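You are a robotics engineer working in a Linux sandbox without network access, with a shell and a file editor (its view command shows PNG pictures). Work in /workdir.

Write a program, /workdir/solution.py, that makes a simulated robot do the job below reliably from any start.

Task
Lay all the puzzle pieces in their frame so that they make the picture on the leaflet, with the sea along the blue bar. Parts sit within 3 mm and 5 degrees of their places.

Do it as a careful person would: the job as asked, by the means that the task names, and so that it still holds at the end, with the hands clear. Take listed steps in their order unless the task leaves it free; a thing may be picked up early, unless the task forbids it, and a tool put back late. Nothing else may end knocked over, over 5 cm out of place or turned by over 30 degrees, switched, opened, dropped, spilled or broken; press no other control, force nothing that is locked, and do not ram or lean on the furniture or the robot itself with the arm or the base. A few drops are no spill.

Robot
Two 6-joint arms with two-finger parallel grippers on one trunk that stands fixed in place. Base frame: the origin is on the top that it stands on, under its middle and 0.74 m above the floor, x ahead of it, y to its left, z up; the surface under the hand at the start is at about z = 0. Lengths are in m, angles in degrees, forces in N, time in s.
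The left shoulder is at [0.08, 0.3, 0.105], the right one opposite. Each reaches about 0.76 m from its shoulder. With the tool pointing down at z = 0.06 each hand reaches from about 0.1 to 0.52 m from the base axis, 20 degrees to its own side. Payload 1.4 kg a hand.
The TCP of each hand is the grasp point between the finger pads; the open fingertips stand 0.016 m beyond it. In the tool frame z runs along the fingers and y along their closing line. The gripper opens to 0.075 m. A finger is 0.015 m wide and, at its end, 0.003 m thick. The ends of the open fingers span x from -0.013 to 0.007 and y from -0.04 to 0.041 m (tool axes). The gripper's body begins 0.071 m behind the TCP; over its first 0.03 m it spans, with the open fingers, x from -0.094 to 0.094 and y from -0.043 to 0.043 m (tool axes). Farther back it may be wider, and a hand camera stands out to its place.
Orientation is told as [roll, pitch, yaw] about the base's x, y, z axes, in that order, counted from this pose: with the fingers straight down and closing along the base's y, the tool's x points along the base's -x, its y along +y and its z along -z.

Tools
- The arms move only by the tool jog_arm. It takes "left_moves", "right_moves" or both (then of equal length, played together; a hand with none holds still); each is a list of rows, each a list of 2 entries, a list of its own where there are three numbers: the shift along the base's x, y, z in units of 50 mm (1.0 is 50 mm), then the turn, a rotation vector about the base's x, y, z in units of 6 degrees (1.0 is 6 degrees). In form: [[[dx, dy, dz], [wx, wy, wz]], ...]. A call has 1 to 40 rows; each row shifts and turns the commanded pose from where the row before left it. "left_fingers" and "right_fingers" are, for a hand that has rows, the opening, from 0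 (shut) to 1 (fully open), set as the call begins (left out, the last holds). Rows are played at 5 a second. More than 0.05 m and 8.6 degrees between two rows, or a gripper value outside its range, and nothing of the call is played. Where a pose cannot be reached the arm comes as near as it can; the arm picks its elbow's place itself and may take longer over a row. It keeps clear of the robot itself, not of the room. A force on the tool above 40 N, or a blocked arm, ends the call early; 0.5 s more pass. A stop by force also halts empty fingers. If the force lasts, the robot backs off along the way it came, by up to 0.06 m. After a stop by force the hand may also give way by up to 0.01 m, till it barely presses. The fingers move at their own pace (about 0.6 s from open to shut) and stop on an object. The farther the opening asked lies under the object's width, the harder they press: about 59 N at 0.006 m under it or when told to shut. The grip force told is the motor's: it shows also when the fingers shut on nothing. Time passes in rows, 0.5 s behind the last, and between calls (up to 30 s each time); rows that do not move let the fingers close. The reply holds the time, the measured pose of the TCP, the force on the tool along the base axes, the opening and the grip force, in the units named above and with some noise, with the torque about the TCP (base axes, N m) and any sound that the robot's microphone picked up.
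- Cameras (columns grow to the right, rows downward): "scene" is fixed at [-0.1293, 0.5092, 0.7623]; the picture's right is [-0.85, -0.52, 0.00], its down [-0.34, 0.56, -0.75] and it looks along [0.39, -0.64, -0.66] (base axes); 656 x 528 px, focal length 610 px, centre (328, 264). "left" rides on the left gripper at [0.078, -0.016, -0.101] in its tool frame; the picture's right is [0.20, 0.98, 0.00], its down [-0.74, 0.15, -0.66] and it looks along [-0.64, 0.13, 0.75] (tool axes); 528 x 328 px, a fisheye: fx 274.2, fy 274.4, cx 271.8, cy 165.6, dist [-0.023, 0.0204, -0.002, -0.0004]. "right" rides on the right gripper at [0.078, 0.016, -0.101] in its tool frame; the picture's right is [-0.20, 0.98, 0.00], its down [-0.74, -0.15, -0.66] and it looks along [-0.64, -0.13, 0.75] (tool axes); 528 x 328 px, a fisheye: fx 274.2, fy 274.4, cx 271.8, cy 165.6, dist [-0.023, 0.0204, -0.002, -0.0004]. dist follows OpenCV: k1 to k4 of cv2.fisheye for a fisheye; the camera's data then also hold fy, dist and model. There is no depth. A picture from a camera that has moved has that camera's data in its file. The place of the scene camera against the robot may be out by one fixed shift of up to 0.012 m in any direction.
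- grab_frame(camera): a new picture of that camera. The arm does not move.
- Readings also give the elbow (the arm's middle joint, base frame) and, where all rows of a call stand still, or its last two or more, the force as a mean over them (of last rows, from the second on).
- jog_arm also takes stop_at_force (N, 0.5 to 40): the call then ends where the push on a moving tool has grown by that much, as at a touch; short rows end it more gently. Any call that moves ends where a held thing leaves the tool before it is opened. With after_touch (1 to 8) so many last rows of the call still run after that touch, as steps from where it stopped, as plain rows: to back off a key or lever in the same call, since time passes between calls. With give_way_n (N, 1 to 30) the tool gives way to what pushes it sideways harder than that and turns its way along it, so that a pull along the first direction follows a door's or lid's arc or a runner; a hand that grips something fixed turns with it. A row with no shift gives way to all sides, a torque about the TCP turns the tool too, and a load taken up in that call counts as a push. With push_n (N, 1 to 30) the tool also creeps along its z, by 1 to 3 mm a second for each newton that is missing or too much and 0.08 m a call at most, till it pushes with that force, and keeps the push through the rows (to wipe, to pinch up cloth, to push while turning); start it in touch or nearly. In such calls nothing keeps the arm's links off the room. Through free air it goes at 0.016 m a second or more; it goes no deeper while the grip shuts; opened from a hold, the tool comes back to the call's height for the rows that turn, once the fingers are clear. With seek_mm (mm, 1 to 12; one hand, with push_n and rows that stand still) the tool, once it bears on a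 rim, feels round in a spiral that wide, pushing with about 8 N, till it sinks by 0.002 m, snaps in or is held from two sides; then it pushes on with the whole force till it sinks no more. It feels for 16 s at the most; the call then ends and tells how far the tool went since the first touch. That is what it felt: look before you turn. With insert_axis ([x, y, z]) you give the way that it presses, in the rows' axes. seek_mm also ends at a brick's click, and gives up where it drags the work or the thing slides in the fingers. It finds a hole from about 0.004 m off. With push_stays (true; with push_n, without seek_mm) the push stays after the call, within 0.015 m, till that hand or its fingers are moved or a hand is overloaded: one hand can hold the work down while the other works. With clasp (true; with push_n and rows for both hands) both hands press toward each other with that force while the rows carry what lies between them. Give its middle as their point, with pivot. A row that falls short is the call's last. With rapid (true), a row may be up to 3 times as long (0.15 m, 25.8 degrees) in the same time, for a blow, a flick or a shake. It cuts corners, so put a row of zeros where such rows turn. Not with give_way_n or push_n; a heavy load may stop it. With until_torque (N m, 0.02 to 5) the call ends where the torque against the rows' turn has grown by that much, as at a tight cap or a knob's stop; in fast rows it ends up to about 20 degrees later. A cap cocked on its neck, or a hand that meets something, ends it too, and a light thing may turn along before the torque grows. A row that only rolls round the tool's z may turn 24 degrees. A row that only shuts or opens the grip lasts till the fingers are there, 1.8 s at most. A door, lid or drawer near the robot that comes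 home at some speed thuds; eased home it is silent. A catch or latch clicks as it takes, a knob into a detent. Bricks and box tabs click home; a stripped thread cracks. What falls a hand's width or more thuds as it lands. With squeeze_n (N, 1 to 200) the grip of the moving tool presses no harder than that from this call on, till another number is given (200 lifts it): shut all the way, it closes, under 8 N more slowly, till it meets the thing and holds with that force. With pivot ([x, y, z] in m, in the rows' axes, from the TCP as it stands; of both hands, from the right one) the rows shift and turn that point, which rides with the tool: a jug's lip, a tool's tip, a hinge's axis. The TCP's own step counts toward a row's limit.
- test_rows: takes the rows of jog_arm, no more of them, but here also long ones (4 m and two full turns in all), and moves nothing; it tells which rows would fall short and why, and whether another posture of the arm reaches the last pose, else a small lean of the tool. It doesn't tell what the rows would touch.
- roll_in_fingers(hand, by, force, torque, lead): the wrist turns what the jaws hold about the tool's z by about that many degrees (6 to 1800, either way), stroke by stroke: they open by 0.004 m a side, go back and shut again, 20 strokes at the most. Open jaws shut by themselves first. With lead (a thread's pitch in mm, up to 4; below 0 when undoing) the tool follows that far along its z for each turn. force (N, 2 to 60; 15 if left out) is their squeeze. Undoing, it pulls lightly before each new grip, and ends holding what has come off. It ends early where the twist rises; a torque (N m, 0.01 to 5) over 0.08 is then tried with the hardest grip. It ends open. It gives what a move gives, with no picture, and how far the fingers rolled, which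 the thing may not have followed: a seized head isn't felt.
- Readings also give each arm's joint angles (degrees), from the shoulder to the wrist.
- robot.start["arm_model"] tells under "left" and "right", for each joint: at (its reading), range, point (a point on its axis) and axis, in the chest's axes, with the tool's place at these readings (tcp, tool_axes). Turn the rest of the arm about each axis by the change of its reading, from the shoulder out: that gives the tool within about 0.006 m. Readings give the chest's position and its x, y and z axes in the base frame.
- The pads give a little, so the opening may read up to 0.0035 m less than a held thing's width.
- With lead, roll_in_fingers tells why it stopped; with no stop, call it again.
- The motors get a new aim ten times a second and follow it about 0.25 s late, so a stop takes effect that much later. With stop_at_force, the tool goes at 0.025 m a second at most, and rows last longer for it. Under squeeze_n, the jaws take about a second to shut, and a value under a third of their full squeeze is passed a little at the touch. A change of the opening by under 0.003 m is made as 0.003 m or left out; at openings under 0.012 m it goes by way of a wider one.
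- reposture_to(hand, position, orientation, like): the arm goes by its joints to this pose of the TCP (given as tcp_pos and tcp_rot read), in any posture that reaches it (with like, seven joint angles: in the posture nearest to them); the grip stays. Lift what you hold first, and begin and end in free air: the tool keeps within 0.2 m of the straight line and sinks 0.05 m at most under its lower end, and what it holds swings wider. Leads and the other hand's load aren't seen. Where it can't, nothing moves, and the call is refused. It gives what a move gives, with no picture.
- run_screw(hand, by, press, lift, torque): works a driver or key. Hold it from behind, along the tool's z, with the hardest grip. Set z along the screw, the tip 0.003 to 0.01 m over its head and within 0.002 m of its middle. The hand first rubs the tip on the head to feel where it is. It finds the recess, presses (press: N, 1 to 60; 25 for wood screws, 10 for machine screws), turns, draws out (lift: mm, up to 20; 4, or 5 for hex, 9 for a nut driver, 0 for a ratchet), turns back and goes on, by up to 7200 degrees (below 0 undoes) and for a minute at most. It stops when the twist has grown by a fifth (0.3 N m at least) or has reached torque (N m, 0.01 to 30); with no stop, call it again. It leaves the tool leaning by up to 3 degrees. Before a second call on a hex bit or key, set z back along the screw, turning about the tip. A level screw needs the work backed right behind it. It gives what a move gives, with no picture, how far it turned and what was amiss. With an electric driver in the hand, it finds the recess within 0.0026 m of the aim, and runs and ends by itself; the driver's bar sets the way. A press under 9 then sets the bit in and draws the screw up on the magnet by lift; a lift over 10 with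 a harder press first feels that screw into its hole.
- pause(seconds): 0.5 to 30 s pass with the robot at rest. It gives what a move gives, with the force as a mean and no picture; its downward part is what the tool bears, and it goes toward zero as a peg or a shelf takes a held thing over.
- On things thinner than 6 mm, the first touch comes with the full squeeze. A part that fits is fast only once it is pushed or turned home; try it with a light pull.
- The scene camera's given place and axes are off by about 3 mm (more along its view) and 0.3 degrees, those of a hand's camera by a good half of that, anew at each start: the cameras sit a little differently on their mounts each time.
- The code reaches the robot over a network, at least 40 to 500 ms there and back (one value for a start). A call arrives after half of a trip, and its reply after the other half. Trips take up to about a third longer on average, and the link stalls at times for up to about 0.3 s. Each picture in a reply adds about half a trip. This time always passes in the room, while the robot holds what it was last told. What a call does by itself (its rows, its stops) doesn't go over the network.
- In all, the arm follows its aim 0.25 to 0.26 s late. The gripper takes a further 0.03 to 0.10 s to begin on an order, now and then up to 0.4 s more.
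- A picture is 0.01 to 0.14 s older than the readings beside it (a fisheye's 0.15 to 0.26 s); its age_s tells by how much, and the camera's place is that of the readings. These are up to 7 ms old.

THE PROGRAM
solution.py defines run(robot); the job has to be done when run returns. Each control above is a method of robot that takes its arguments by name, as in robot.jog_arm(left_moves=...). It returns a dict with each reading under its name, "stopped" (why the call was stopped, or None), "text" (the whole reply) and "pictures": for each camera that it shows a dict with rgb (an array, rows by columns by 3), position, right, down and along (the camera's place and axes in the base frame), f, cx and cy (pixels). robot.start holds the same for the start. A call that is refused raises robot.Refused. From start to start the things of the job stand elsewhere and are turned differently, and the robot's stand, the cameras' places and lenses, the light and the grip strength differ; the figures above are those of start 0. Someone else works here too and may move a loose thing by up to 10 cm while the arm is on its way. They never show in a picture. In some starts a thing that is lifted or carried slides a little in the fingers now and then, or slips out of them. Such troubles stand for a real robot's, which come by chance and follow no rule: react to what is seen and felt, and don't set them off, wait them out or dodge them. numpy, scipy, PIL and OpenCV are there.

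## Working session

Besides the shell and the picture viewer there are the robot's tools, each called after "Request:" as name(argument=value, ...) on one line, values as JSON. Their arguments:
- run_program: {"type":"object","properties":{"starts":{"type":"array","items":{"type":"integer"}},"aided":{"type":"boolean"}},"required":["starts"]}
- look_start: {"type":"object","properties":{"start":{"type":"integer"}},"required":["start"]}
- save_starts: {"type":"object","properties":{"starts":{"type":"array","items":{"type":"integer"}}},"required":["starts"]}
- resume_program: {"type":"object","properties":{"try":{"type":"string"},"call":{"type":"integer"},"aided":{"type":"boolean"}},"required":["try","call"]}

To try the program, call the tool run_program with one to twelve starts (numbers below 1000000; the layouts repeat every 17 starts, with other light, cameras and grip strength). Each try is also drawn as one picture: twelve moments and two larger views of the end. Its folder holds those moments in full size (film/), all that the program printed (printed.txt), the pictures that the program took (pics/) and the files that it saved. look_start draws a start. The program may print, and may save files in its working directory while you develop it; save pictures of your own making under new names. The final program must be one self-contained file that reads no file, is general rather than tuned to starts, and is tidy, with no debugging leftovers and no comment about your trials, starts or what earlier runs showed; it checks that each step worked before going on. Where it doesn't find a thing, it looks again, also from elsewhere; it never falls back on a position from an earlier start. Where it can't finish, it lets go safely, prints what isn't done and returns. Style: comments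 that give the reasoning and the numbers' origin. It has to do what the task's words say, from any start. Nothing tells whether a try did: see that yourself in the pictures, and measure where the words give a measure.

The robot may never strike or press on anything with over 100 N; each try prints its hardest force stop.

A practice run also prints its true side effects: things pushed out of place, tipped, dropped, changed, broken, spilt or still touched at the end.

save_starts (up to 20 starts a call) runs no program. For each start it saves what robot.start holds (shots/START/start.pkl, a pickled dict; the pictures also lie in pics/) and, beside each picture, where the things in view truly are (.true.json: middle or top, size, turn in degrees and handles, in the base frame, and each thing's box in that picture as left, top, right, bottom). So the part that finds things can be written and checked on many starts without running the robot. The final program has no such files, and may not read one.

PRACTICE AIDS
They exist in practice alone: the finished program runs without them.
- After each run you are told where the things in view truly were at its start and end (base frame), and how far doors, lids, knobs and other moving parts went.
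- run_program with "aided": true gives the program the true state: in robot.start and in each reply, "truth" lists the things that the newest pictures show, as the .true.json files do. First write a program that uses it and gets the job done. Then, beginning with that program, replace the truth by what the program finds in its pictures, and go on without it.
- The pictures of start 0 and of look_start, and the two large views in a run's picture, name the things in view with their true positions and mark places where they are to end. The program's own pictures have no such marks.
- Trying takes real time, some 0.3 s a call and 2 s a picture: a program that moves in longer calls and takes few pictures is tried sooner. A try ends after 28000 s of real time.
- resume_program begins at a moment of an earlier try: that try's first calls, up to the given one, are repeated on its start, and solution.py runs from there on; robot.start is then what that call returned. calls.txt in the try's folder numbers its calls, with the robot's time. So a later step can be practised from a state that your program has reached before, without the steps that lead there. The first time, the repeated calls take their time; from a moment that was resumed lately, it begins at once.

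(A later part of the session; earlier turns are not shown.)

```bash
cd /workdir && ls && wc -l src/*.py && cat src/c_arm.py
```

```text
build.sh
dev
pics
runs
shots
solution.py
src
start0
  275 src/a_model.py
  235 src/b_vision.py
  339 src/c_arm.py
  539 src/d_job.py
   25 src/dbg.py
   58 src/x1.py
   43 src/x2.py
 1514 total
# ------------------------------------------------------------------ the arms
# Link lengths and joint ranges are those of the robot's arm model. The six joints
# are counted here as swing, shoulder, elbow, wrist pitch, wrist roll and twist,
# all zero with the upper arm upright, the forearm level and the fingers down.

DOWN = np.diag((-1.0, 1, -1))
UPPER_ARM, FOREARM, WRIST_DROP, WRIST_TO_TCP = 264, (245, 0, 60), 74, (44, 0, 166.3)
# The ranges, less 4 degrees for the dither; the elbow stops short of the upper arm.
JOINT_LOW = np.array((-140, -84, -84, -174, -84, -114))
JOINT_HIGH = np.array((140, 114, 66, -6, 84, 114))
# How far a command has to lead each joint before its friction lets go (measured).
STICTION = np.array((0.55, 1.2, 1.2, 1.4, 1.15, 1.2))
SHOULDER = np.array((0, 1, 0, 0, 0, 0))
# The axes of the trunk and of the arms' feet, and how near to them the robot lets
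# the camera, the TCP, the gripper's back and the wrist come (found with test_rows).
POSTS = np.array([(0, 0), (60, 300), (60, -300)])
HAND_POINTS = np.array([(78, 0, -101), (0, 0, 0), (-60, 0, -80), (-44, 0, -166)])
HAND_ROOM = np.array([(70, 84, 84), (70, 95, 95), (90, 120, 120), (104, 120, 120)])
# A finger's outline as the hand's camera sees it, in tool axes from the pad.
FINGER = np.array([(-47.5, 2.2, -31), (-3.4, -1.2, 11.8), (8.7, -1, 12.8), (7.6, 2.5, 15.7),
                   (9.6, 6.4, -13.8), (1.1, 29.8, -49.1), (2.6, 27.1, -62.3)])
# At this height of the TCP a held piece passes 16 mm over the tallest knobs.
TRAVEL_Z = 74


def raised(tool):
    return at_height(tool, max(tool[2, 3], TRAVEL_Z))


class Trouble(Exception):
    """A step did not work out; the job looks again and plans anew."""


class Arm:
    """One arm. Joint angles are in terms of its readings; offsets make them true."""

    def __init__(self, robot, name, offsets):
        self.robot, self.name, self.offsets = robot, name, offsets
        self.side = 1 if name == "left" else -1
        self.foot = np.array((60, 300 * self.side, 105))
        self.take_readings(robot.start)
        self.sent = self.read_tool          # the pose that the next row starts from
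        self.aim = self.joints              # where the joints were last meant to go
        self.command = self.joints          # what they were told, to get there
        self.bias = np.zeros(6)             # command less outcome after a dither
        self.mount = inv(self.read_tool) @ camera_of(robot.start["pictures"][name])
        self.held = self.grip = None        # the piece in the hand and its pose in tool axes
        self.parked = False

    def take_readings(self, reply):
        self.read_tool = pose(np.multiply(reply[self.name + "_tcp_pos"], 1000),
                              euler("xyz", reply[self.name + "_tcp_rot"]) @ DOWN)
        # The pose is given more finely than the joint angles, so these are taken from it.
        self.joints = self.solve(self.read_tool) + self.offsets
        self.width = 1000 * reply[self.name + "_gripper_width"]

    def forward(self, q):
        swing, shoulder, forearm, pitch = np.radians((q[0], *np.cumsum(q[1:4])))
        links = np.array([(0, UPPER_ARM), FOREARM[::2], (0, -WRIST_DROP)]) @ (1, 1j)
        wrist = 20 + links @ np.exp(-1j * np.array((shoulder, forearm, pitch)))
        axes = euler("z", q[0]) @ euler("YXZ", (np.degrees(pitch), q[4], q[5])) @ DOWN
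        place = (wrist.real * np.cos(swing), wrist.real * np.sin(swing), wrist.imag)
        return pose(self.foot + place + axes @ WRIST_TO_TCP, axes)

    def tool(self, joints=None):
        return self.forward((self.joints if joints is None else joints) + self.offsets)

    def slopes(self, joints, in_tool):
        """How a pose that rides with the tool moves per degree of each joint (one column each)."""
        return np.transpose([difference(self.tool(joints + 0.01 * step) @ in_tool,
                                        self.tool(joints) @ in_tool) for step in np.eye(6)]) / 0.01

    def solve(self, tool):
        """The joint readings that put the tool there (NaN where the arm is too short)."""
        x, y, z = tool[:3, 3] - tool[:3, :3] @ WRIST_TO_TCP - self.foot
        swing = np.degrees(np.arctan2(y, x))
        wrist = flat(0, 0, 0, -swing)[:3, :3] @ tool[:3, :3] @ DOWN
        pitch, roll, twist = np.degrees(np.arctan2(
            (wrist[0, 2], -wrist[1, 2], wrist[1, 0]), (wrist[2, 2], norm(wrist[1, :2]), wrist[1, 1])))
        out = np.hypot(x, y) - 20 + WRIST_DROP * np.sin(np.radians(pitch))
        up = z + WRIST_DROP * np.cos(np.radians(pitch))
        span, forearm = np.hypot(out, up), norm(FOREARM)
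        if not 50 < span < UPPER_ARM + forearm - 2:
            return np.full(6, np.nan)
        shoulder = np.arctan2(out, up) - np.arccos(
            (UPPER_ARM ** 2 + span ** 2 - forearm ** 2) / (2 * UPPER_ARM * span))
        slope = np.arctan2(out - UPPER_ARM * np.sin(shoulder), up - UPPER_ARM * np.cos(shoulder))
        shoulder, slope = np.degrees((shoulder, slope - np.arctan2(*FOREARM[::2])))
        return np.array((swing, shoulder, slope - shoulder, pitch - slope, roll, twist)) - self.offsets

    def slack(self, tool):
        """The least room, in degrees or mm, that a pose leaves to any limit (below 0: none)."""
        q, lifted = self.solve(tool), self.solve(raised(tool))
        if np.isnan(q[0] + lifted[0]):
            return -np.inf
        room = norm(moved(tool, HAND_POINTS)[:, None, :2] - POSTS, axis=2) - HAND_ROOM
        # The elbow is straight at -76; beyond -52 it answers too little to be steered.
        return min(*(q - JOINT_LOW), *(JOINT_HIGH - q), q[2] + 52, lifted[2] + 60, room.min())

    def rows(self, commands):
        poses = [self.sent] + [self.forward(q) for q in commands]
        return [(difference(b, a).reshape(2, 3) / [[50], [6]]).tolist()
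                for a, b in zip(poses, poses[1:])]

    def play(self, commands, opening=None):
        """Send joint commands as rows, halving any step that is over a row's limit."""
        steps = [self.command]
        for q in commands:
            shift, turn = norm(difference(self.forward(q), self.forward(steps[-1])).reshape(2, 3), axis=1)
            steps += list(np.linspace(steps[-1], q, 2 + int(max(shift / 47, turn / 8.2)))[1:])
        fingers = {} if opening is None else {self.name + "_fingers": opening / 75}
        self.parked = False
        for i in range(1, len(steps), 40):
            chunk = steps[i:i + 40]
            reply = self.robot.jog_arm(**{self.name + "_moves": self.rows(chunk)}, **fingers)
            self.take_readings(reply)
            if reply["stopped"] or "out of reach" in reply["text"]:
                debug("STOP", reply["stopped"], [l for l in reply["text"].split("\n") if "reach" in l]) #D
                self.sent, self.command, self.aim = self.read_tool, self.joints, self.joints
                raise Trouble(f"the {self.name} arm stopped short")
            self.sent, self.command = self.forward(chunk[-1]), chunk[-1]

    def line(self, start, end):
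        """Joint angles that take the TCP straight from one posture to the other.

        The wrist's angles are blended rather than the tool's, so the twist never
        tries the short way round through its stop.
        """
        a, b = self.tool(start)[:3, 3], self.tool(end)[:3, 3]
        change = end - start
        count = 2 + int(max(norm(b - a) / 35, abs(change[0] + change[5]) / 7, abs(change).max() / 9))
        path = []
        for t in np.arange(1, count) / count:
            q = start + t * change
            for _ in range(5):
                point = self.solve(pose(a + t * (b - a), self.tool(q)[:3, :3]))
                if np.isnan(point[0]):
                    point = start + t * change
                    break
                q[0] = point[0]
            path.append(point)
        return path + [end]

    def route(self, tools):
        """Commands through the given poses, each joint led by its stiction while it moves."""
        commands, last, lead = [], self.aim, np.zeros(6)
        for tool in tools:
            end = self.solve(tool)
            if np.isnan(end[0]):
                raise Trouble(f"the {self.name} arm does not reach")
            if abs(end - last).max() < 0.01:
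                continue
            for q in self.line(last, end) + [end]:
                lead, last = np.clip(lead + 2 * (q - last), -1, 1), q
                commands.append(np.clip(q + lead * STICTION + self.bias, JOINT_LOW - 3, JOINT_HIGH + 3))
        return commands

    def dither(self, centre, which=1):
        """A dying shake that leaves the joints in the middle of their friction bands.

        Shoulder and elbow swing against each other, so the hand keeps its height.
        """
        swing = which * STICTION * (1, 1, -1, 1, 1, 1)
        sizes = np.linspace(1.4, 0.6, 8) * (-1) ** np.arange(8)
        return [centre + size * swing for size in np.repeat(sizes, 2)] + [centre]

    def go(self, *tools, opening=None, exact=False):
        commands = self.route(tools) or [self.command]
        aim = self.solve(tools[-1])
        self.play(commands + (self.dither(aim + self.bias) if exact else []), opening)
        self.aim = aim
        debug("  go", self.name[0], tools[-1][:3, 3], "err", difference(self.tool(), tools[-1]), "dq", self.joints - aim, "X" * exact) #D
        if exact:
            self.bias += 0.3 * np.clip(aim - self.joints, -1, 1)

    def way(self, start, end):
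        """Poses that lead up from start, around the robot's own posts and over to end."""
        steps = [raised(start)]
        if apart(start, end) > 60 or abs(self.solve(start) - self.solve(end))[5] > 25:
            # From x = 250 on the hand can twist freely in front of the posts.
            steps += [self.upright(250, *tool[1:3, 3], self.solve(tool)[5])
                      for tool in (steps[0], end) if tool[0, 3] < 235]
        return [step for step in steps if self.slack(step) > -np.inf] + [end]

    def travel(self, tool, opening=None):
        self.go(*self.way(self.tool(self.aim), tool), opening=opening)

    def can_visit(self, *tools):
        """Ask the robot whether it can travel to each pose in turn and dither there."""
        steps = [self.tool(self.aim)]
        for tool in tools:
            if self.slack(tool) < 0:
                return False
            steps += self.way(steps[-1], raised(tool))
            steps += [self.tool(q) for q in self.dither(self.solve(tool), 0.3)[1:3]] + [tool]
        try:
            commands = np.array(self.route(steps) or [self.command])
            some = np.unique(np.linspace(0, len(commands) - 1, 40).round().astype(int))
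            reply = self.robot.test_rows(**{self.name + "_moves": self.rows(commands[some])})
        except (Trouble, self.robot.Refused):
            debug("  test refused", traceback.format_exc()[-150:]) #D
            return False
        if "fall short" in reply["text"]: debug("  test", [self.solve(t) for t in tools], reply["text"][:170]) #D
        return "fall short" not in reply["text"]

    def upright(self, x, y, z, twist):
        """The pose at that place with the fingers down and the wrist so twisted."""
        dx, dy = (x, y) - self.foot[:2]
        aside = np.clip(WRIST_TO_TCP[0] * np.sin(np.radians(twist)) / np.hypot(dx, dy), -1, 1)
        yaw = np.degrees(np.arctan2(dy, dx) + np.arcsin(aside)) + twist
        return flat(x, y, z, yaw) @ pose(turn=DOWN)

    def trim(self, change):
        """Turn some joints by a little. Friction keeps the others just where they are."""
        which = change != 0
        aim = self.joints + change
        self.play(self.dither(aim + self.bias, which))
        debug("  trim", change, "dq", self.joints - aim) #D
        self.bias += 0.3 * which * np.clip(aim - self.joints, -1, 1)
        self.aim = aim

    def dip(self, angle):
        """Lower (or raise) the hand by the shoulder alone, on an arc that is known exactly."""
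        aim = self.joints + angle * SHOULDER
        lead = self.bias + np.sign(angle) * STICTION * SHOULDER
        self.play(list(np.linspace(self.joints, aim, 6) + lead))
        debug("  dip", round(angle, 2), "dq", self.joints - aim) #D
        self.aim = aim

    def set_opening(self, opening):
        self.play([self.command] * 5, opening)

    def park(self):
        """Fold away to the arm's own side, high over the table."""
        if not self.parked:
            self.travel(self.upright(200, 520 * self.side, 120, 0))
            self.parked = True

    def fingers(self):
        one = FINGER + (0, self.width / 2, 0)
        return one, one * (1, -1, 1)

    def view(self):
        picture = self.robot.grab_frame(camera=self.name)["pictures"][self.name]
        view = View(picture, self.tool() @ self.mount)
        view.hidden[255:] = 1       # the gripper's body
        for finger in self.fingers():
            for corners in (finger[:5], finger[[0, 4, 5, 6]]):
                view.cover(view.hidden, moved(self.tool(), corners), 5)
        return view

    def calibrate_mount(self, picture):
        """The camera sits up to 3 mm off on its mount; the dark fingers show by how much."""
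        one, other = self.fingers()
        points, ways = map(np.concatenate, zip(sampled(one[::-1], 2, False), sampled(other, 2, False)))
        model = Edges(points, ways, np.full(points.shape, -60), np.zeros(len(points), bool))
        view = View(picture, self.mount)
        fit = view.fit(np.eye(4), {"hand": np.eye(4)}, (1.6,) * 3 + (0.17,) * 3, (12, 8, 4, 2),
                       models={"hand": model})
        debug("mount", self.name, difference(fit.pose, np.eye(4)), fit.found) #D
        if fit.found["hand"] > 0.3:
            self.mount = inv(fit.pose) @ self.mount


class Table:
    """Where the things lie, and the errors of the joint readings, in one Kalman filter.

    Things lie flat and mostly stay put, so whatever else the pictures seem to say
    comes from the readings. The state holds six offsets for each arm, six angles of
    play that are new in each picture, and x, y, z and yaw of each thing.
    """

    PLAY = np.array((0.25, 0.15, 0.15, 0.3, 0.3, 0.3))

    def __init__(self):
        self.state = np.zeros(18 + 4 * (FRAME + 1))
        self.covariance = np.eye(len(self.state)) * 2.0 ** 2
        self.offsets = {"left": self.state[:6], "right": self.state[6:12]}
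        self.leans = {}     # for each thing whose place is known: its tilt, in its own axes

    def __contains__(self, thing):
        return thing in self.leans

    def __getitem__(self, thing):
        return flat(*self.state[self.slot(thing)]) @ self.leans[thing]

    @staticmethod
    def slot(thing):
        return slice(18 + 4 * thing, 22 + 4 * thing)

    def restart(self, slot, values, spread):
        self.state[slot] = values
        self.covariance[slot] = self.covariance[:, slot] = 0
        self.covariance[slot, slot] = np.diag(np.square(spread))

    def put(self, thing, place):
        self.restart(self.slot(thing), (*place[:3, 3], yaw_of(place)), (100, 100, 30, 30))
        if thing == FRAME:
            height = self.slot(thing).start + 2
            self.restart(slice(height, height + 1), FRAME_TOP, [0.2])
        self.leans[thing] = np.eye(4)

    def forget(self, thing):
        self.leans.pop(thing, None)

    def update(self, arm, view, fits):
        """Take in the things fitted in one picture of that arm's camera."""
        play = slice(12, 18)
        self.restart(play, 0, self.PLAY)
        for thing, fit in sorted(fits.items(), key=lambda item: np.trace(item[1].covariance[:5, :5])):
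            in_tool = arm.mount @ inv(view.camera) @ fit.pose
            joints = arm.joints + self.state[play]
            place = arm.tool(joints) @ in_tool
            slopes = np.zeros((6, len(self.state)))
            slopes[:, play] = arm.slopes(joints, in_tool)
            slopes[:, slice(0, 6) if arm.name == "left" else slice(6, 12)] = slopes[:, play]
            slopes[[0, 1, 2, 5], self.slot(thing)] = -np.eye(4)
            noise = 4 * fit.covariance + np.diag(
                np.square((0.7, 0.7, 0.7, 0.25, 0.25, 1e3 if thing == SUN else 0.3)))

            def surprise(rows):
                miss = difference(place, levelled(self[thing]))[rows]
                spread = (slopes @ self.covariance @ slopes.T + noise)[np.ix_(rows, rows)]
                return np.sqrt(miss @ inv(spread) @ miss)

            if thing not in self or surprise([0, 1, 2, 5]) > 5:
                if thing in self: debug("  MOVED", thing, difference(place, self[thing])) #D
                self.put(thing, place)
            self.leans[thing] = np.eye(4)
            if surprise([3, 4]) > 4:
                debug("  TILTED", thing, difference(place, self[thing])) #D
                self.leans[thing] = inv(levelled(place)) @ place
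                noise[[3, 4], [3, 4]] = 1e6
            gain = self.covariance @ slopes.T @ inv(slopes @ self.covariance @ slopes.T + noise)
            self.state -= gain @ difference(place, self[thing])
            self.covariance -= gain @ slopes @ self.covariance
            self.covariance = (self.covariance + self.covariance.T) / 2
```

```bash
cd /workdir && cat src/d_job.py
```

```text
# ------------------------------------------------------------------- the job

# The knob is pinched between the middles of the pads' ends, 10.5 mm up, which keeps
# the fingertips 3.5 mm off the print. Leaning the hand about its closing line does
# not change the hold on a round knob, and gets it closer in or farther out.
PINCH, PINCH_HEIGHT = np.array((1.5, 0, 9)), 10.5
LEANS, TURNS = np.array((0, 14, 26, -20)), np.arange(0, 360, 10)
GRIPS = np.array([[pose(PINCH, (0, -lean, 0)) @ pose((0, 0, PINCH_HEIGHT), DOWN) @ flat(0, 0, 0, turn)
                   for turn in TURNS] for lean in LEANS])
OPEN = 38           # 12 mm to spare on each side of a knob, and clear of the next one
HOVER = THICKNESS + 4       # height of a piece's top over the frame's while it is lined up
GROUND = table_grid(4)


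def ease(arm, place):
    """The arm's slack in each of the GRIPS on a piece that lies there; leaning costs a little."""
    slack = np.array([[arm.slack(place @ inv(grip)) for grip in row] for row in GRIPS])
    return np.minimum(slack, 18) * (1 - abs(LEANS[:, None] - 2) / 35)


def rim_height(k, place):
    return moved(place, with_z(OUTLINES[k]))[:, 2].max()


def rim_shift(k, a, b):
    """The farthest that the rim of piece k moves sideways between two poses."""
    rim = with_z(OUTLINES[k]) * (k != SUN)
    return norm((moved(a, rim) - moved(b, rim))[:, :2], axis=1).max()


class Job:
    def __init__(self, robot):
        self.robot, self.table, self.finder = robot, Table(), Finder()
        self.arms = [Arm(robot, name, self.table.offsets[name]) for name in ("left", "right")]
        self.hints = {}             # rough places of things that no hand has looked at
        self.laid = {}              # pieces in the frame, with their poses in its axes
        self.ground = np.zeros(GROUND.shape[:2], bool)      # where it is seen to be flat
        self.awkward = False        # the held piece would not go in as it is gripped now
        self.failures, self.searches, self.layings = Counter(), Counter(), Counter()

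    # -- looking

    def glance(self, picture):
        """Take hints from the scene camera, which sees widely but only to within 30 mm."""
        view, best = View(picture, camera_of(picture)), {}
        score, place = self.finder.frame(view)
        if score > 0.25:
            self.hints[FRAME] = place
        for guesses in self.finder.pieces(view):
            fits = [view.fit(place, {k: np.eye(4)}, (3, 3, 1, 0.3, 0.3, 6), (3, 2))
                    for _, k, place in guesses]
            # A plain disc is easily mistaken, so the sun has to match better.
            score, k, place = max(((score + fit.score - 0.3 * (k == SUN), k, levelled(fit.pose))
                                   for (score, k, _), fit in zip(guesses, fits)), key=lambda g: g[0])
            if score > best.get(k, 1.1):
                best[k], self.hints[k] = score, place

    def where(self, thing):
        return self.table[thing] if thing in self.table else self.hints.get(thing)

    def lose(self, thing):
        self.table.forget(thing)
        self.hints.pop(thing, None)

    def view(self, arm):
        """A picture from the arm's hand. What it holds is measured anew and masked."""
        view, k = arm.view(), arm.held
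        if k is not None:
            fit = self.fit_piece(view, k, arm.tool() @ arm.grip, thorough=True)
            debug("  grip", k, difference(inv(arm.tool()) @ fit.pose, arm.grip), (inv(arm.tool()) @ fit.pose)[:3, 3], round(fit.score, 2), round(arm.width, 1)) #D
            if fit.score < 0.55:
                raise Trouble(f"piece {k} is not seen in the hand")
            arm.grip = inv(arm.tool()) @ fit.pose
            self.cover_piece(view, view.hidden, k, fit.pose)
        return view

    @staticmethod
    def cover_piece(view, mask, k, place):
        body = np.r_[with_z(OUTLINES[k]), with_z(OUTLINES[k], -THICKNESS), KNOB]
        view.cover(mask, moved(place, body), 3)

    @staticmethod
    def fit_piece(view, k, guess, thorough=False):
        """Fit one piece; with thorough, from a ring of other starts too until one fits well."""
        nudges = [np.zeros(6)]
        if thorough:
            nudges += [size * step for size in (1, -1, 2, -2) for step in np.diag((5, 5, 5, 9, 9, 9))]
        # A disc shows nothing of its turn and little of its tilt.
        spread = (5, 5, 4, 1.5, 1.5, 0.01) if k == SUN else (5, 5, 6, 4, 4, 6)
        best = None
        for nudge in nudges:
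            for reaches in ((4, 2, 2), (9, 6, 3, 2)):
                fit = view.fit(guess @ pose(nudge[:3], nudge[3:]), {k: np.eye(4)}, spread, reaches)
                if best is None or fit.score > best.score:
                    best = fit
                if best.score > 0.88:
                    return best
        return best

    def pieces_in(self, view, centre):
        """Every piece that can be told for sure in a hand's picture."""
        fits = {}
        for guesses in self.finder.pieces(view, centre, 230):
            k, fit = max(((k, self.fit_piece(view, k, place)) for score, k, place in guesses
                          if score > guesses[0][0] - 0.2),
                         key=lambda g: g[1].score - 0.1 * (g[0] == SUN))
            # A wrong piece of like shape matches up to two thirds of its edges.
            sure = fit.seen[k] > 0.5 and fit.score > (0.88 if k == SUN else 0.76)
            if sure and (k not in fits or fit.score > fits[k].score):
                fits[k] = fit
            elif fit.score > 0.65 and fit.seen[k] > .5: debug("  unsure", k, round(fit.score, 2), round(fit.seen[k], 2), fit.pose[:3, 3]) #D
        return fits

    def look(self, arm, view=None):
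        """Note the loose pieces and the flat ground under the arm's camera."""
        view = view or self.view(arm)
        fits = {k: fit for k, fit in self.pieces_in(view, arm.tool()[:2, 3]).items()
                if k not in self.laid and k != arm.held}
        self.table.update(arm, view, fits)
        debug("  look", " ".join(f"{k}:{f.score:.2f}" for k, f in fits.items()), "off", arm.offsets) #D
        # Ground is flat where it is plain and grey, or where a piece lies flat on it.
        image = cv2.GaussianBlur(view.image, (0, 0), 1.2)
        plain = np.uint8((norm(hue(image), axis=2) < 0.55)
                         & (norm(np.gradient(image[..., 0]), axis=0) < 0.07 * image[..., 0]))
        for k, fit in fits.items():
            if tilt_of(self.table[k]) < 1:
                self.cover_piece(view, plain, k, fit.pose)
        at = view.pixels(np.dstack([GROUND, np.full(self.ground.shape, 4)]))
        fresh = ((read(view.hidden, at, cv2.INTER_NEAREST) == 0)
                 & (norm(GROUND - view.camera[:2, 3], axis=2) < 1.4 * view.camera[2, 3]))
        self.ground[fresh] = read(cv2.medianBlur(plain, 5), at, cv2.INTER_NEAREST)[fresh]
        return fits

    def frame_guesses(self, arm, view):
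        if FRAME in self.table:
            yield self.table[FRAME]
        if self.laid:
            for k, fit in self.pieces_in(view, arm.tool()[:2, 3]).items():
                if k in self.laid and k != SUN:
                    yield levelled(fit.pose) @ inv(self.laid[k])
        if FRAME in self.table:
            yield from (self.table[FRAME] @ flat(x, y, 0, 0) for x, y in box(-8, -8, 8, 8))
        _, place = self.finder.frame(view, arm.tool()[:2, 3], 300)
        yield from (place @ flat(x, y, z, 0) for z in (0, 10, -10)
                    for x, y in [(0, 0), *box(-8, -8, 8, 8)])

    def see_frame(self, arm, view):
        """Fit the frame with the pieces in it; gives its pose as that picture has it."""
        places, best = {FRAME: np.eye(4), **self.laid}, None
        # The rims of the trays look like the frame's: a fit that has caught one of
        # them matches up to 80 % of the edges, the right one about 90 %.
        for guess in self.frame_guesses(arm, view):
            fit = view.fit(guess, places, (6, 6, 6, 2, 2, 3), (10, 6, 3))
            fit = view.fit(fit.pose, places, (3, 3, 3, 1, 1, 1), (3, 2), loose=True)
            if fit.seen[FRAME] > 0.12 and (best is None or fit.score > best.score):
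                best = fit
            if best and best.score > 0.84:
                break
        if best: debug("  frame", best.pose[:3, 3], np.array([yaw_of(best.pose), tilt_of(best.pose), best.seen[FRAME], best.found[FRAME], best.score]), np.sqrt(np.diag(best.covariance))[:3]) #D
        if best is None or best.score < 0.7 or np.trace(best.covariance[:3, :3]) > 1.5 ** 2:
            self.hints[FRAME] = self.where(FRAME)
            self.table.forget(FRAME)
            raise Trouble("the frame is not seen clearly")
        self.laid.update({k: best.places[k] for k in self.laid
                          if best.seen[k] > 0.45 and best.found[k] > 0.7})
        self.table.update(arm, view, {FRAME: best})
        return best.pose

    def use(self, arm):
        for other in self.arms:
            if other is not arm:
                other.park()

    def overlook(self, arm, x, y, twists=range(-100, 101, 25)):
        """Bring the camera high over a spot, with the fingers 60 mm short of it."""
        self.use(arm)
        tools = [arm.upright(x, y, 120, twist) @ pose((back, 0, 0))
                 for back in (60, 0) for twist in twists]
        for tool in sorted(tools, key=lambda tool: -min(arm.slack(tool), 4))[:4]:
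            if arm.can_visit(tool):
                arm.travel(tool, opening=0)
                return True
        return False

    def nearest_arm(self, place):
        return self.holder() or min(self.arms, key=lambda arm: norm(place[:3, 3] - arm.foot))

    def holder(self):
        return next((arm for arm in self.arms if arm.held is not None), None)

    def search(self, thing):
        """Look for a thing: by turns with the scene camera, and by hand all over the table."""
        self.searches[thing] += 1
        if self.searches[thing] % 2:
            self.use(self.holder())
            self.glance(self.robot.grab_frame(camera="scene")["pictures"]["scene"])
        for arm in [self.holder()] if self.holder() else self.arms:
            for x, y in ((300, 560), (100, 650), (80, 480), (230, 440), (430, 540), (440, 340),
                         (270, 280), (430, 140), (400, -10), (270, 90), (140, 0), (110, 150)):
                if self.where(thing) is not None:
                    return
                if self.overlook(arm, x, y * arm.side):
                    view = self.view(arm)
                    self.look(arm, view)
                    if thing == FRAME:
                        score, place = self.finder.frame(view, arm.tool()[:2, 3], 300)
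                        if score > 0.25:
                            self.hints[FRAME] = place
        if self.where(thing) is None:
            raise Trouble("it was not found")

    def find_frame(self):
        if self.where(FRAME) is None:
            self.search(FRAME)
        place = self.where(FRAME)
        arm = self.nearest_arm(place)
        try:
            if not self.overlook(arm, *place[:2, 3]):
                raise Trouble("no view of the frame")
            self.see_frame(arm, self.view(arm))
        except Trouble:
            self.lose(FRAME)
            raise

    # -- planning

    def free_spots(self, k):
        """A few clear places for piece k, as near as can be to where both arms reach."""
        free = self.ground & (GROUND[..., 0] < 450)
        for j in PIECES:
            if j != k and j not in self.laid and self.where(j) is not None:
                free &= norm(GROUND - self.where(j)[:2, 3], axis=2) > norm(OUTLINES[j], axis=1).max()
        room = 4 * cv2.distanceTransform(np.uint8(free), cv2.DIST_L2, 5)
        spots = GROUND[room > norm(OUTLINES[k], axis=1).max() + 7]
        for _ in range(3):
            if len(spots):
                spot = spots[norm(spots - (260, 0.15 * self.table[FRAME][1, 3]), axis=1).argmin()]
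                spots = spots[norm(spots - spot, axis=1) > 60]
                # Tops lie at 6 on the table and at 12 on a tray; the soft arm takes up the rest.
                yield flat(*spot, 8, 0)

    def stops(self, k, direct):
        """Where to take piece k: (place, the ease of going on from there at each of the TURNS)."""
        target = self.table[FRAME] @ home(k)
        if direct:
            return [(target, np.where((TURNS == 0) | (k == SUN), np.inf, -np.inf))]
        laying = [ease(arm, target) for arm in self.arms]
        if k == SUN:
            laying = np.max(laying, axis=2, keepdims=True)
        stops = []
        for spot in self.free_spots(k):
            taking = [ease(arm, spot) for arm in self.arms]
            stops.append((spot, np.array([np.minimum(np.roll(taking, i, 2), laying).max()
                                          for i in range(len(TURNS))])))
        return stops

    def plan(self, k, direct):
        """An arm and a grip that take piece k to the frame, or else to a stop on the way."""
        source, stops, options = self.where(k), self.stops(k, direct), []
        for arm in self.arms:
            onward = np.full(GRIPS.shape[:2], -np.inf)
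            for place, merits in stops:
                there = ease(arm, place)
                for i, merit in enumerate(merits):
                    onward = np.maximum(onward, np.minimum(np.roll(there, i, 1), merit))
            # The piece will not sit in the hand just as planned: keep 2 in reserve for that.
            for index, value in np.ndenumerate(np.minimum(ease(arm, source), onward - 2)):
                if value > 0:
                    effort = abs(arm.solve(source @ inv(GRIPS[index])) - arm.aim).max()
                    options.append((value - 0.4 * np.sqrt(effort), arm, GRIPS[index]))
        for _, arm, grip in sorted(options, key=lambda option: -option[0])[:25]:
            self.use(arm)
            tool = source @ inv(grip)
            if any(arm.can_visit(tool, place @ inv(grip))
                   for place in self.destinations(arm, grip, stops)[:1]):
                return arm, grip
        return None

    @staticmethod
    def destinations(arm, grip, stops):
        """The stops, each at each turn, that the arm can serve in this grip; the easiest first."""
        options = [(min(arm.slack(place @ flat(0, 0, 0, turn) @ inv(grip)), merit),
                    place @ flat(0, 0, 0, turn))
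                   for place, merits in stops for turn, merit in zip(TURNS, merits) if merit > 0]
        return [place for value, place in sorted(options, key=lambda o: -o[0]) if value > 0]

    def best_place(self, k):
        """The pose in the frame that leaves piece k the most room to the neighbours as they lie."""
        points, ways = sampled(OUTLINES[k])
        outward, rim = ways[:, ::-1] * (1, -1), moved(home(k), with_z(points))
        closing = np.zeros(len(points))
        for j in neighbours(k):
            in_j = moved(inv(home(j)), rim)
            facing = depth_in(OUTLINES[j], in_j) > -1.5 * GAP
            if j in self.laid:
                shift = (moved(self.laid[j], in_j) - rim)[:, :2]
                closing[facing] = -(shift * outward).sum(1)[facing]
            else:
                closing[facing] = -0.3      # a neighbour still to come can give way a little
        slopes = np.c_[outward, np.radians(np.cross(with_z(points), with_z(outward))[:, 2])]
        x = minimize(lambda x: np.logaddexp.reduce(5 * (slopes @ x + closing)), np.zeros(3)).x
        debug("  best place", x, "room", round(GAP - (slopes @ x + closing).max(), 2)) #D
        return home(k) @ flat(x[0], x[1], 0, x[2] * (k != SUN))

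    # -- handling

    def fetch(self, k, plan):
        """Go over piece k, look, plan again with what was seen, and pick it up."""
        for attempt in range(4):
            arm, grip = plan
            above = raised(self.where(k) @ inv(grip))
            if attempt and abs(arm.solve(above) - arm.aim).max() < 15 and apart(above, arm.tool()) < 35:
                break
            arm.travel(above, opening=OPEN)
            if k not in self.look(arm):
                if not (self.overlook(arm, *above[:2, 3]) and k in self.look(arm)):
                    self.lose(k)
                    raise Trouble("it is not where it was")
            plan = self.plan(k, True) or self.plan(k, False)
            if plan is None:
                raise Trouble("no way to take it")
        self.pick(plan[0], k, plan[1])

    def pick(self, arm, k, grip):
        debug("PICK", k, arm.name, self.table[k][:3, 3], "q", arm.solve(self.table[k] @ inv(grip)), "lean", round(180 - tilt_of(grip))) #D
        place = self.table[k]
        arm.go(*arm.way(arm.tool(arm.aim), place @ pose((0, 0, 40)) @ inv(grip)),
               place @ pose((0, 0, 0.5)) @ inv(grip), opening=OPEN, exact=True)
        for attempt in range(5):
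            view, tool = arm.view(), arm.tool()
            fit = self.fit_piece(view, k, self.table[k], thorough=True)
            if fit.score < 0.65:
                raise Trouble("it is not under the hand")
            held = inv(tool) @ fit.pose
            miss = moved(held, np.array((0, 0, PINCH_HEIGHT))) - PINCH
            self.table.update(arm, view, {k: fit})
            debug("  knob miss", miss, round(fit.score, 2)) #D
            # The pads' ends are 12 mm wide; along the closing line the fingers centre the knob.
            if (abs(miss) < np.multiply((2.2, 4, 1.8), 1 + 0.15 * attempt)).all():
                break
            arm.go(arm.tool() @ held @ inv(grip) if k != SUN else arm.tool() @ pose(miss), exact=True)
        else:
            raise Trouble("the fingers do not get to its knob")
        arm.set_opening(0)
        if not self.knob_in(arm):
            raise Trouble("the fingers did not shut on its knob")
        arm.held, arm.grip = k, pose((0, -miss[1], 0)) @ held
        self.lose(k)

    @staticmethod
    def knob_in(arm):
        return -4.5 < arm.width - 2 * KNOB_RADIUS < 3       # the pads give by up to 3.5

    def deliver(self, arm):
        """Take the held piece to its hole or, failing that, to a stop on the way."""
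        k = arm.held
        for direct in (False, True) if self.awkward else (True, False):
            for place in self.destinations(arm, arm.grip, self.stops(k, direct))[:6]:
                if arm.can_visit(place @ inv(arm.grip)):
                    debug("LAY" if direct else "SETDOWN", k, arm.name, place[:3, 3], "q", arm.solve(place @ inv(arm.grip))) #D
                    arm.travel(raised(place @ inv(arm.grip)))
                    return self.lay(arm, place) if direct else self.set_down(arm, place)
        raise Trouble("there is no place to take it to")

    def set_down(self, arm, place):
        k = arm.held
        if any(apart(fit.pose, place) < 60 for fit in self.look(arm).values()):
            raise Trouble("the spot for it is taken")
        arm.go(place @ inv(arm.grip))
        self.let_go(arm)
        self.look(arm)

    def let_go(self, arm):
        if arm.held is not None:
            self.hints[arm.held] = at_height(levelled(arm.tool() @ arm.grip), 10)
        arm.set_opening(OPEN)
        arm.held, self.awkward = None, False
        arm.go(raised(arm.tool()))

    def lay(self, arm, place):
        """Line the held piece up just over its hole, lower it in and let go.

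        A dither lands within about half a millimetre, by chance, so it is repeated
        until the picture shows a hit. The last bit is left to the shoulder alone.
        """
        k, dips = arm.held, 0
        # The shoulder's arc slants, the more the nearer the hole is. The piece is let
        # go once it has drifted 0.9 mm inside the hole, and is aimed for half way.
        slant = arm.slopes(arm.solve(place @ inv(arm.grip)), arm.grip)[:3, 1]
        release = THICKNESS - np.clip(0.9 * abs(slant[2]) / norm(slant[:2]), 1.7, 4)
        level = (THICKNESS + release) / 2
        for attempt in range(16):
            view = self.view(arm)
            frame = self.see_frame(arm, view)
            frame = arm.tool() @ arm.mount @ inv(view.camera) @ frame
            piece = arm.tool() @ arm.grip
            entry = frame @ self.best_place(k) @ pose((0, 0, level))
            if k == SUN:
                entry = entry @ flat(0, 0, 0, yaw_of(inv(entry) @ piece))
            if apart(entry, place) > 25:
                return      # the frame has been moved, so the way there is planned again
            height, top = (inv(frame) @ piece)[2, 3], rim_height(k, inv(frame) @ piece)
            # Shoulder, wrist pitch, roll and twist together give x, y, z and yaw.
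            slopes = arm.slopes(arm.joints, arm.grip)
            change = np.zeros(6)
            change[[1, 3, 4, 5]] = np.linalg.solve(slopes[np.ix_([0, 1, 2, 5], [1, 3, 4, 5])],
                                                   difference(entry, piece)[[0, 1, 2, 5]])
            per_mm = SHOULDER / slopes[2, 1]
            miss = rim_shift(k, entry, arm.tool(arm.joints + per_mm * (level - height)) @ arm.grip)
            tilt = tilt_of(inv(entry) @ arm.tool(arm.joints + change) @ arm.grip)
            debug(f"  try {attempt} height {height:.1f} top {top:.1f} miss {miss:.2f} tilt {tilt:.1f}", difference(inv(frame) @ piece, home(k))) #D
            if max(height + 1, top + 0.3) < THICKNESS and apart(entry, piece) < 4:
                self.let_go(arm)
                self.layings[k] += 1
                return self.check_laid(arm, k)
            low = height < HOVER - 2.5
            if (height < HOVER + 5 and tilt < 2.5 and dips < 2
                    and miss < (GAP if dips else min(0.6 + 0.04 * attempt, 1))):
                arm.dip(per_mm[1] * (release - height))
                dips += 1
            elif low or height > HOVER + 5 or tilt > 1.5:
                if dips: debug("  BLOCKED") #D
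                hover = arm.tool(arm.solve(entry @ inv(arm.grip)) + per_mm * (HOVER - level))
                if low:
                    arm.dip(per_mm[1] * (HOVER + 1 - height))
                arm.go(hover, exact=True)
                dips = 0
            else:
                # A joint that is nearly right (0.25 mm at the rim) is better left alone.
                effect = abs(change) * (0, 0, 0, 4.4, 3.2, 1)
                arm.trim(change * (effect >= min(0.25, effect.max())))
        self.awkward = True
        raise Trouble("it does not go into its hole")

    def measure_laid(self, view, frame, k):
        """The pose in the frame of piece k if it lies flush, False if not, None if out of sight."""
        free = self.fit_piece(view, k, frame @ self.laid.get(k, home(k)))
        group = view.fit(frame, {FRAME: np.eye(4), k: home(k), **self.laid}, (1, 1, 1, 0.3, 0.3, 0.3),
                         (4, 3, 2), loose=True)
        debug("  laid?", k, difference(group.places[k], home(k))[[0, 1, 5]], np.array([free.seen[k], free.score, group.found[k], (inv(frame) @ free.pose)[2, 3], rim_height(k, inv(frame) @ free.pose)])) #D
        if group.seen[k] < 0.5:
            return None
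        # A piece that rests on a neighbour has its rim 6 mm up on that side.
        flush = group.found[k] > 0.55 and rim_height(k, inv(frame) @ free.pose) < 3.5
        return group.places[k] if flush else False

    def check_laid(self, arm, k):
        view = self.view(arm)
        place = self.measure_laid(view, self.see_frame(arm, view), k)
        # More than a gap and a half off, it would be in the way of the next piece.
        limit = 1.5 * GAP if self.layings[k] < 2 else 2.7
        if place is None or place is False or apart(place, home(k)) > limit:
            self.look(arm, view)
            raise Trouble("it does not lie right")
        self.laid[k] = place
        self.lose(k)
        print(f"piece {k} laid, {apart(place, home(k)):.1f} mm from its place")

    def check_all(self):
        """Look the finished puzzle over from several sides; take back what is not right."""
        arm, right = self.nearest_arm(self.table[FRAME]), set()
        for x, y in ((-56, 0), (56, 0), *box(-60, -45, 60, 45)):
            if len(right) < len(PIECES) and self.overlook(arm, *moved(self.table[FRAME], np.array((x, y, 0)))[:2]):
                view = self.view(arm)
                frame = self.see_frame(arm, view)
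                for k in set(PIECES) - right:
                    place = self.measure_laid(view, frame, k)
                    if (place is not None and place is not False
                            and apart(place, home(k)) < 2.7 and abs(yaw_of(place)) < 4.5):
                        right.add(k)
        for k in set(PIECES) - right:
            debug("NOT RIGHT", k) #D
            self.hints[k] = self.table[FRAME] @ self.laid.pop(k)
        return len(right) == len(PIECES)

    # -- the whole

    def next_move(self):
        """The piece to do next and its plan (None: it has to be searched for).

        Pieces that go straight to the frame come first, as that clears ground for
        the others. The sun comes last, when four pieces ring its hole.
        """
        todo = [k for k in PIECES if k not in self.laid and self.failures[k] < 9]
        todo = sorted([k for k in todo if k != SUN] or todo, key=lambda k: self.failures[k] // 3)
        known = [k for k in todo if self.where(k) is not None]
        for direct in (True, False):
            for k in known:
                plan = self.plan(k, direct)
                if plan:
                    return k, plan
        return next((k for k in todo if k not in known), todo[0] if todo else None), None

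    def work(self):
        for arm in self.arms:
            arm.calibrate_mount(self.robot.start["pictures"][arm.name])
        self.glance(self.robot.start["pictures"]["scene"])
        for _ in range(150):        # about 40 steps do it when nothing goes wrong
            thing = FRAME
            try:
                if FRAME not in self.table:
                    self.find_frame()
                elif self.holder():
                    thing = self.holder().held
                    self.deliver(self.holder())
                elif len(self.laid) < len(PIECES):
                    thing, plan = self.next_move()
                    if plan:
                        self.fetch(thing, plan)
                    elif thing is None:
                        return
                    else:
                        self.lose(thing)
                        self.search(thing)
                elif self.check_all():
                    return
            except Trouble as trouble:
                print(f"{'frame' if thing == FRAME else f'piece {thing}'}: {trouble}")
                self.failures[thing] += 1
                if self.failures[thing] > 12:
                    return
                self.recover()

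    def recover(self):
        for arm in self.arms:
            if not arm.parked and not (arm.held is not None and self.knob_in(arm)):
                self.let_go(arm)

    def finish(self):
        for arm in self.arms:
            arm.park()


def run(robot):
    job = Job(robot)
    job.work()
    job.finish()
    missing = [k for k in PIECES if k not in job.laid]
    print(f"not done: pieces {missing} are not laid" if missing else "the puzzle is laid")
```

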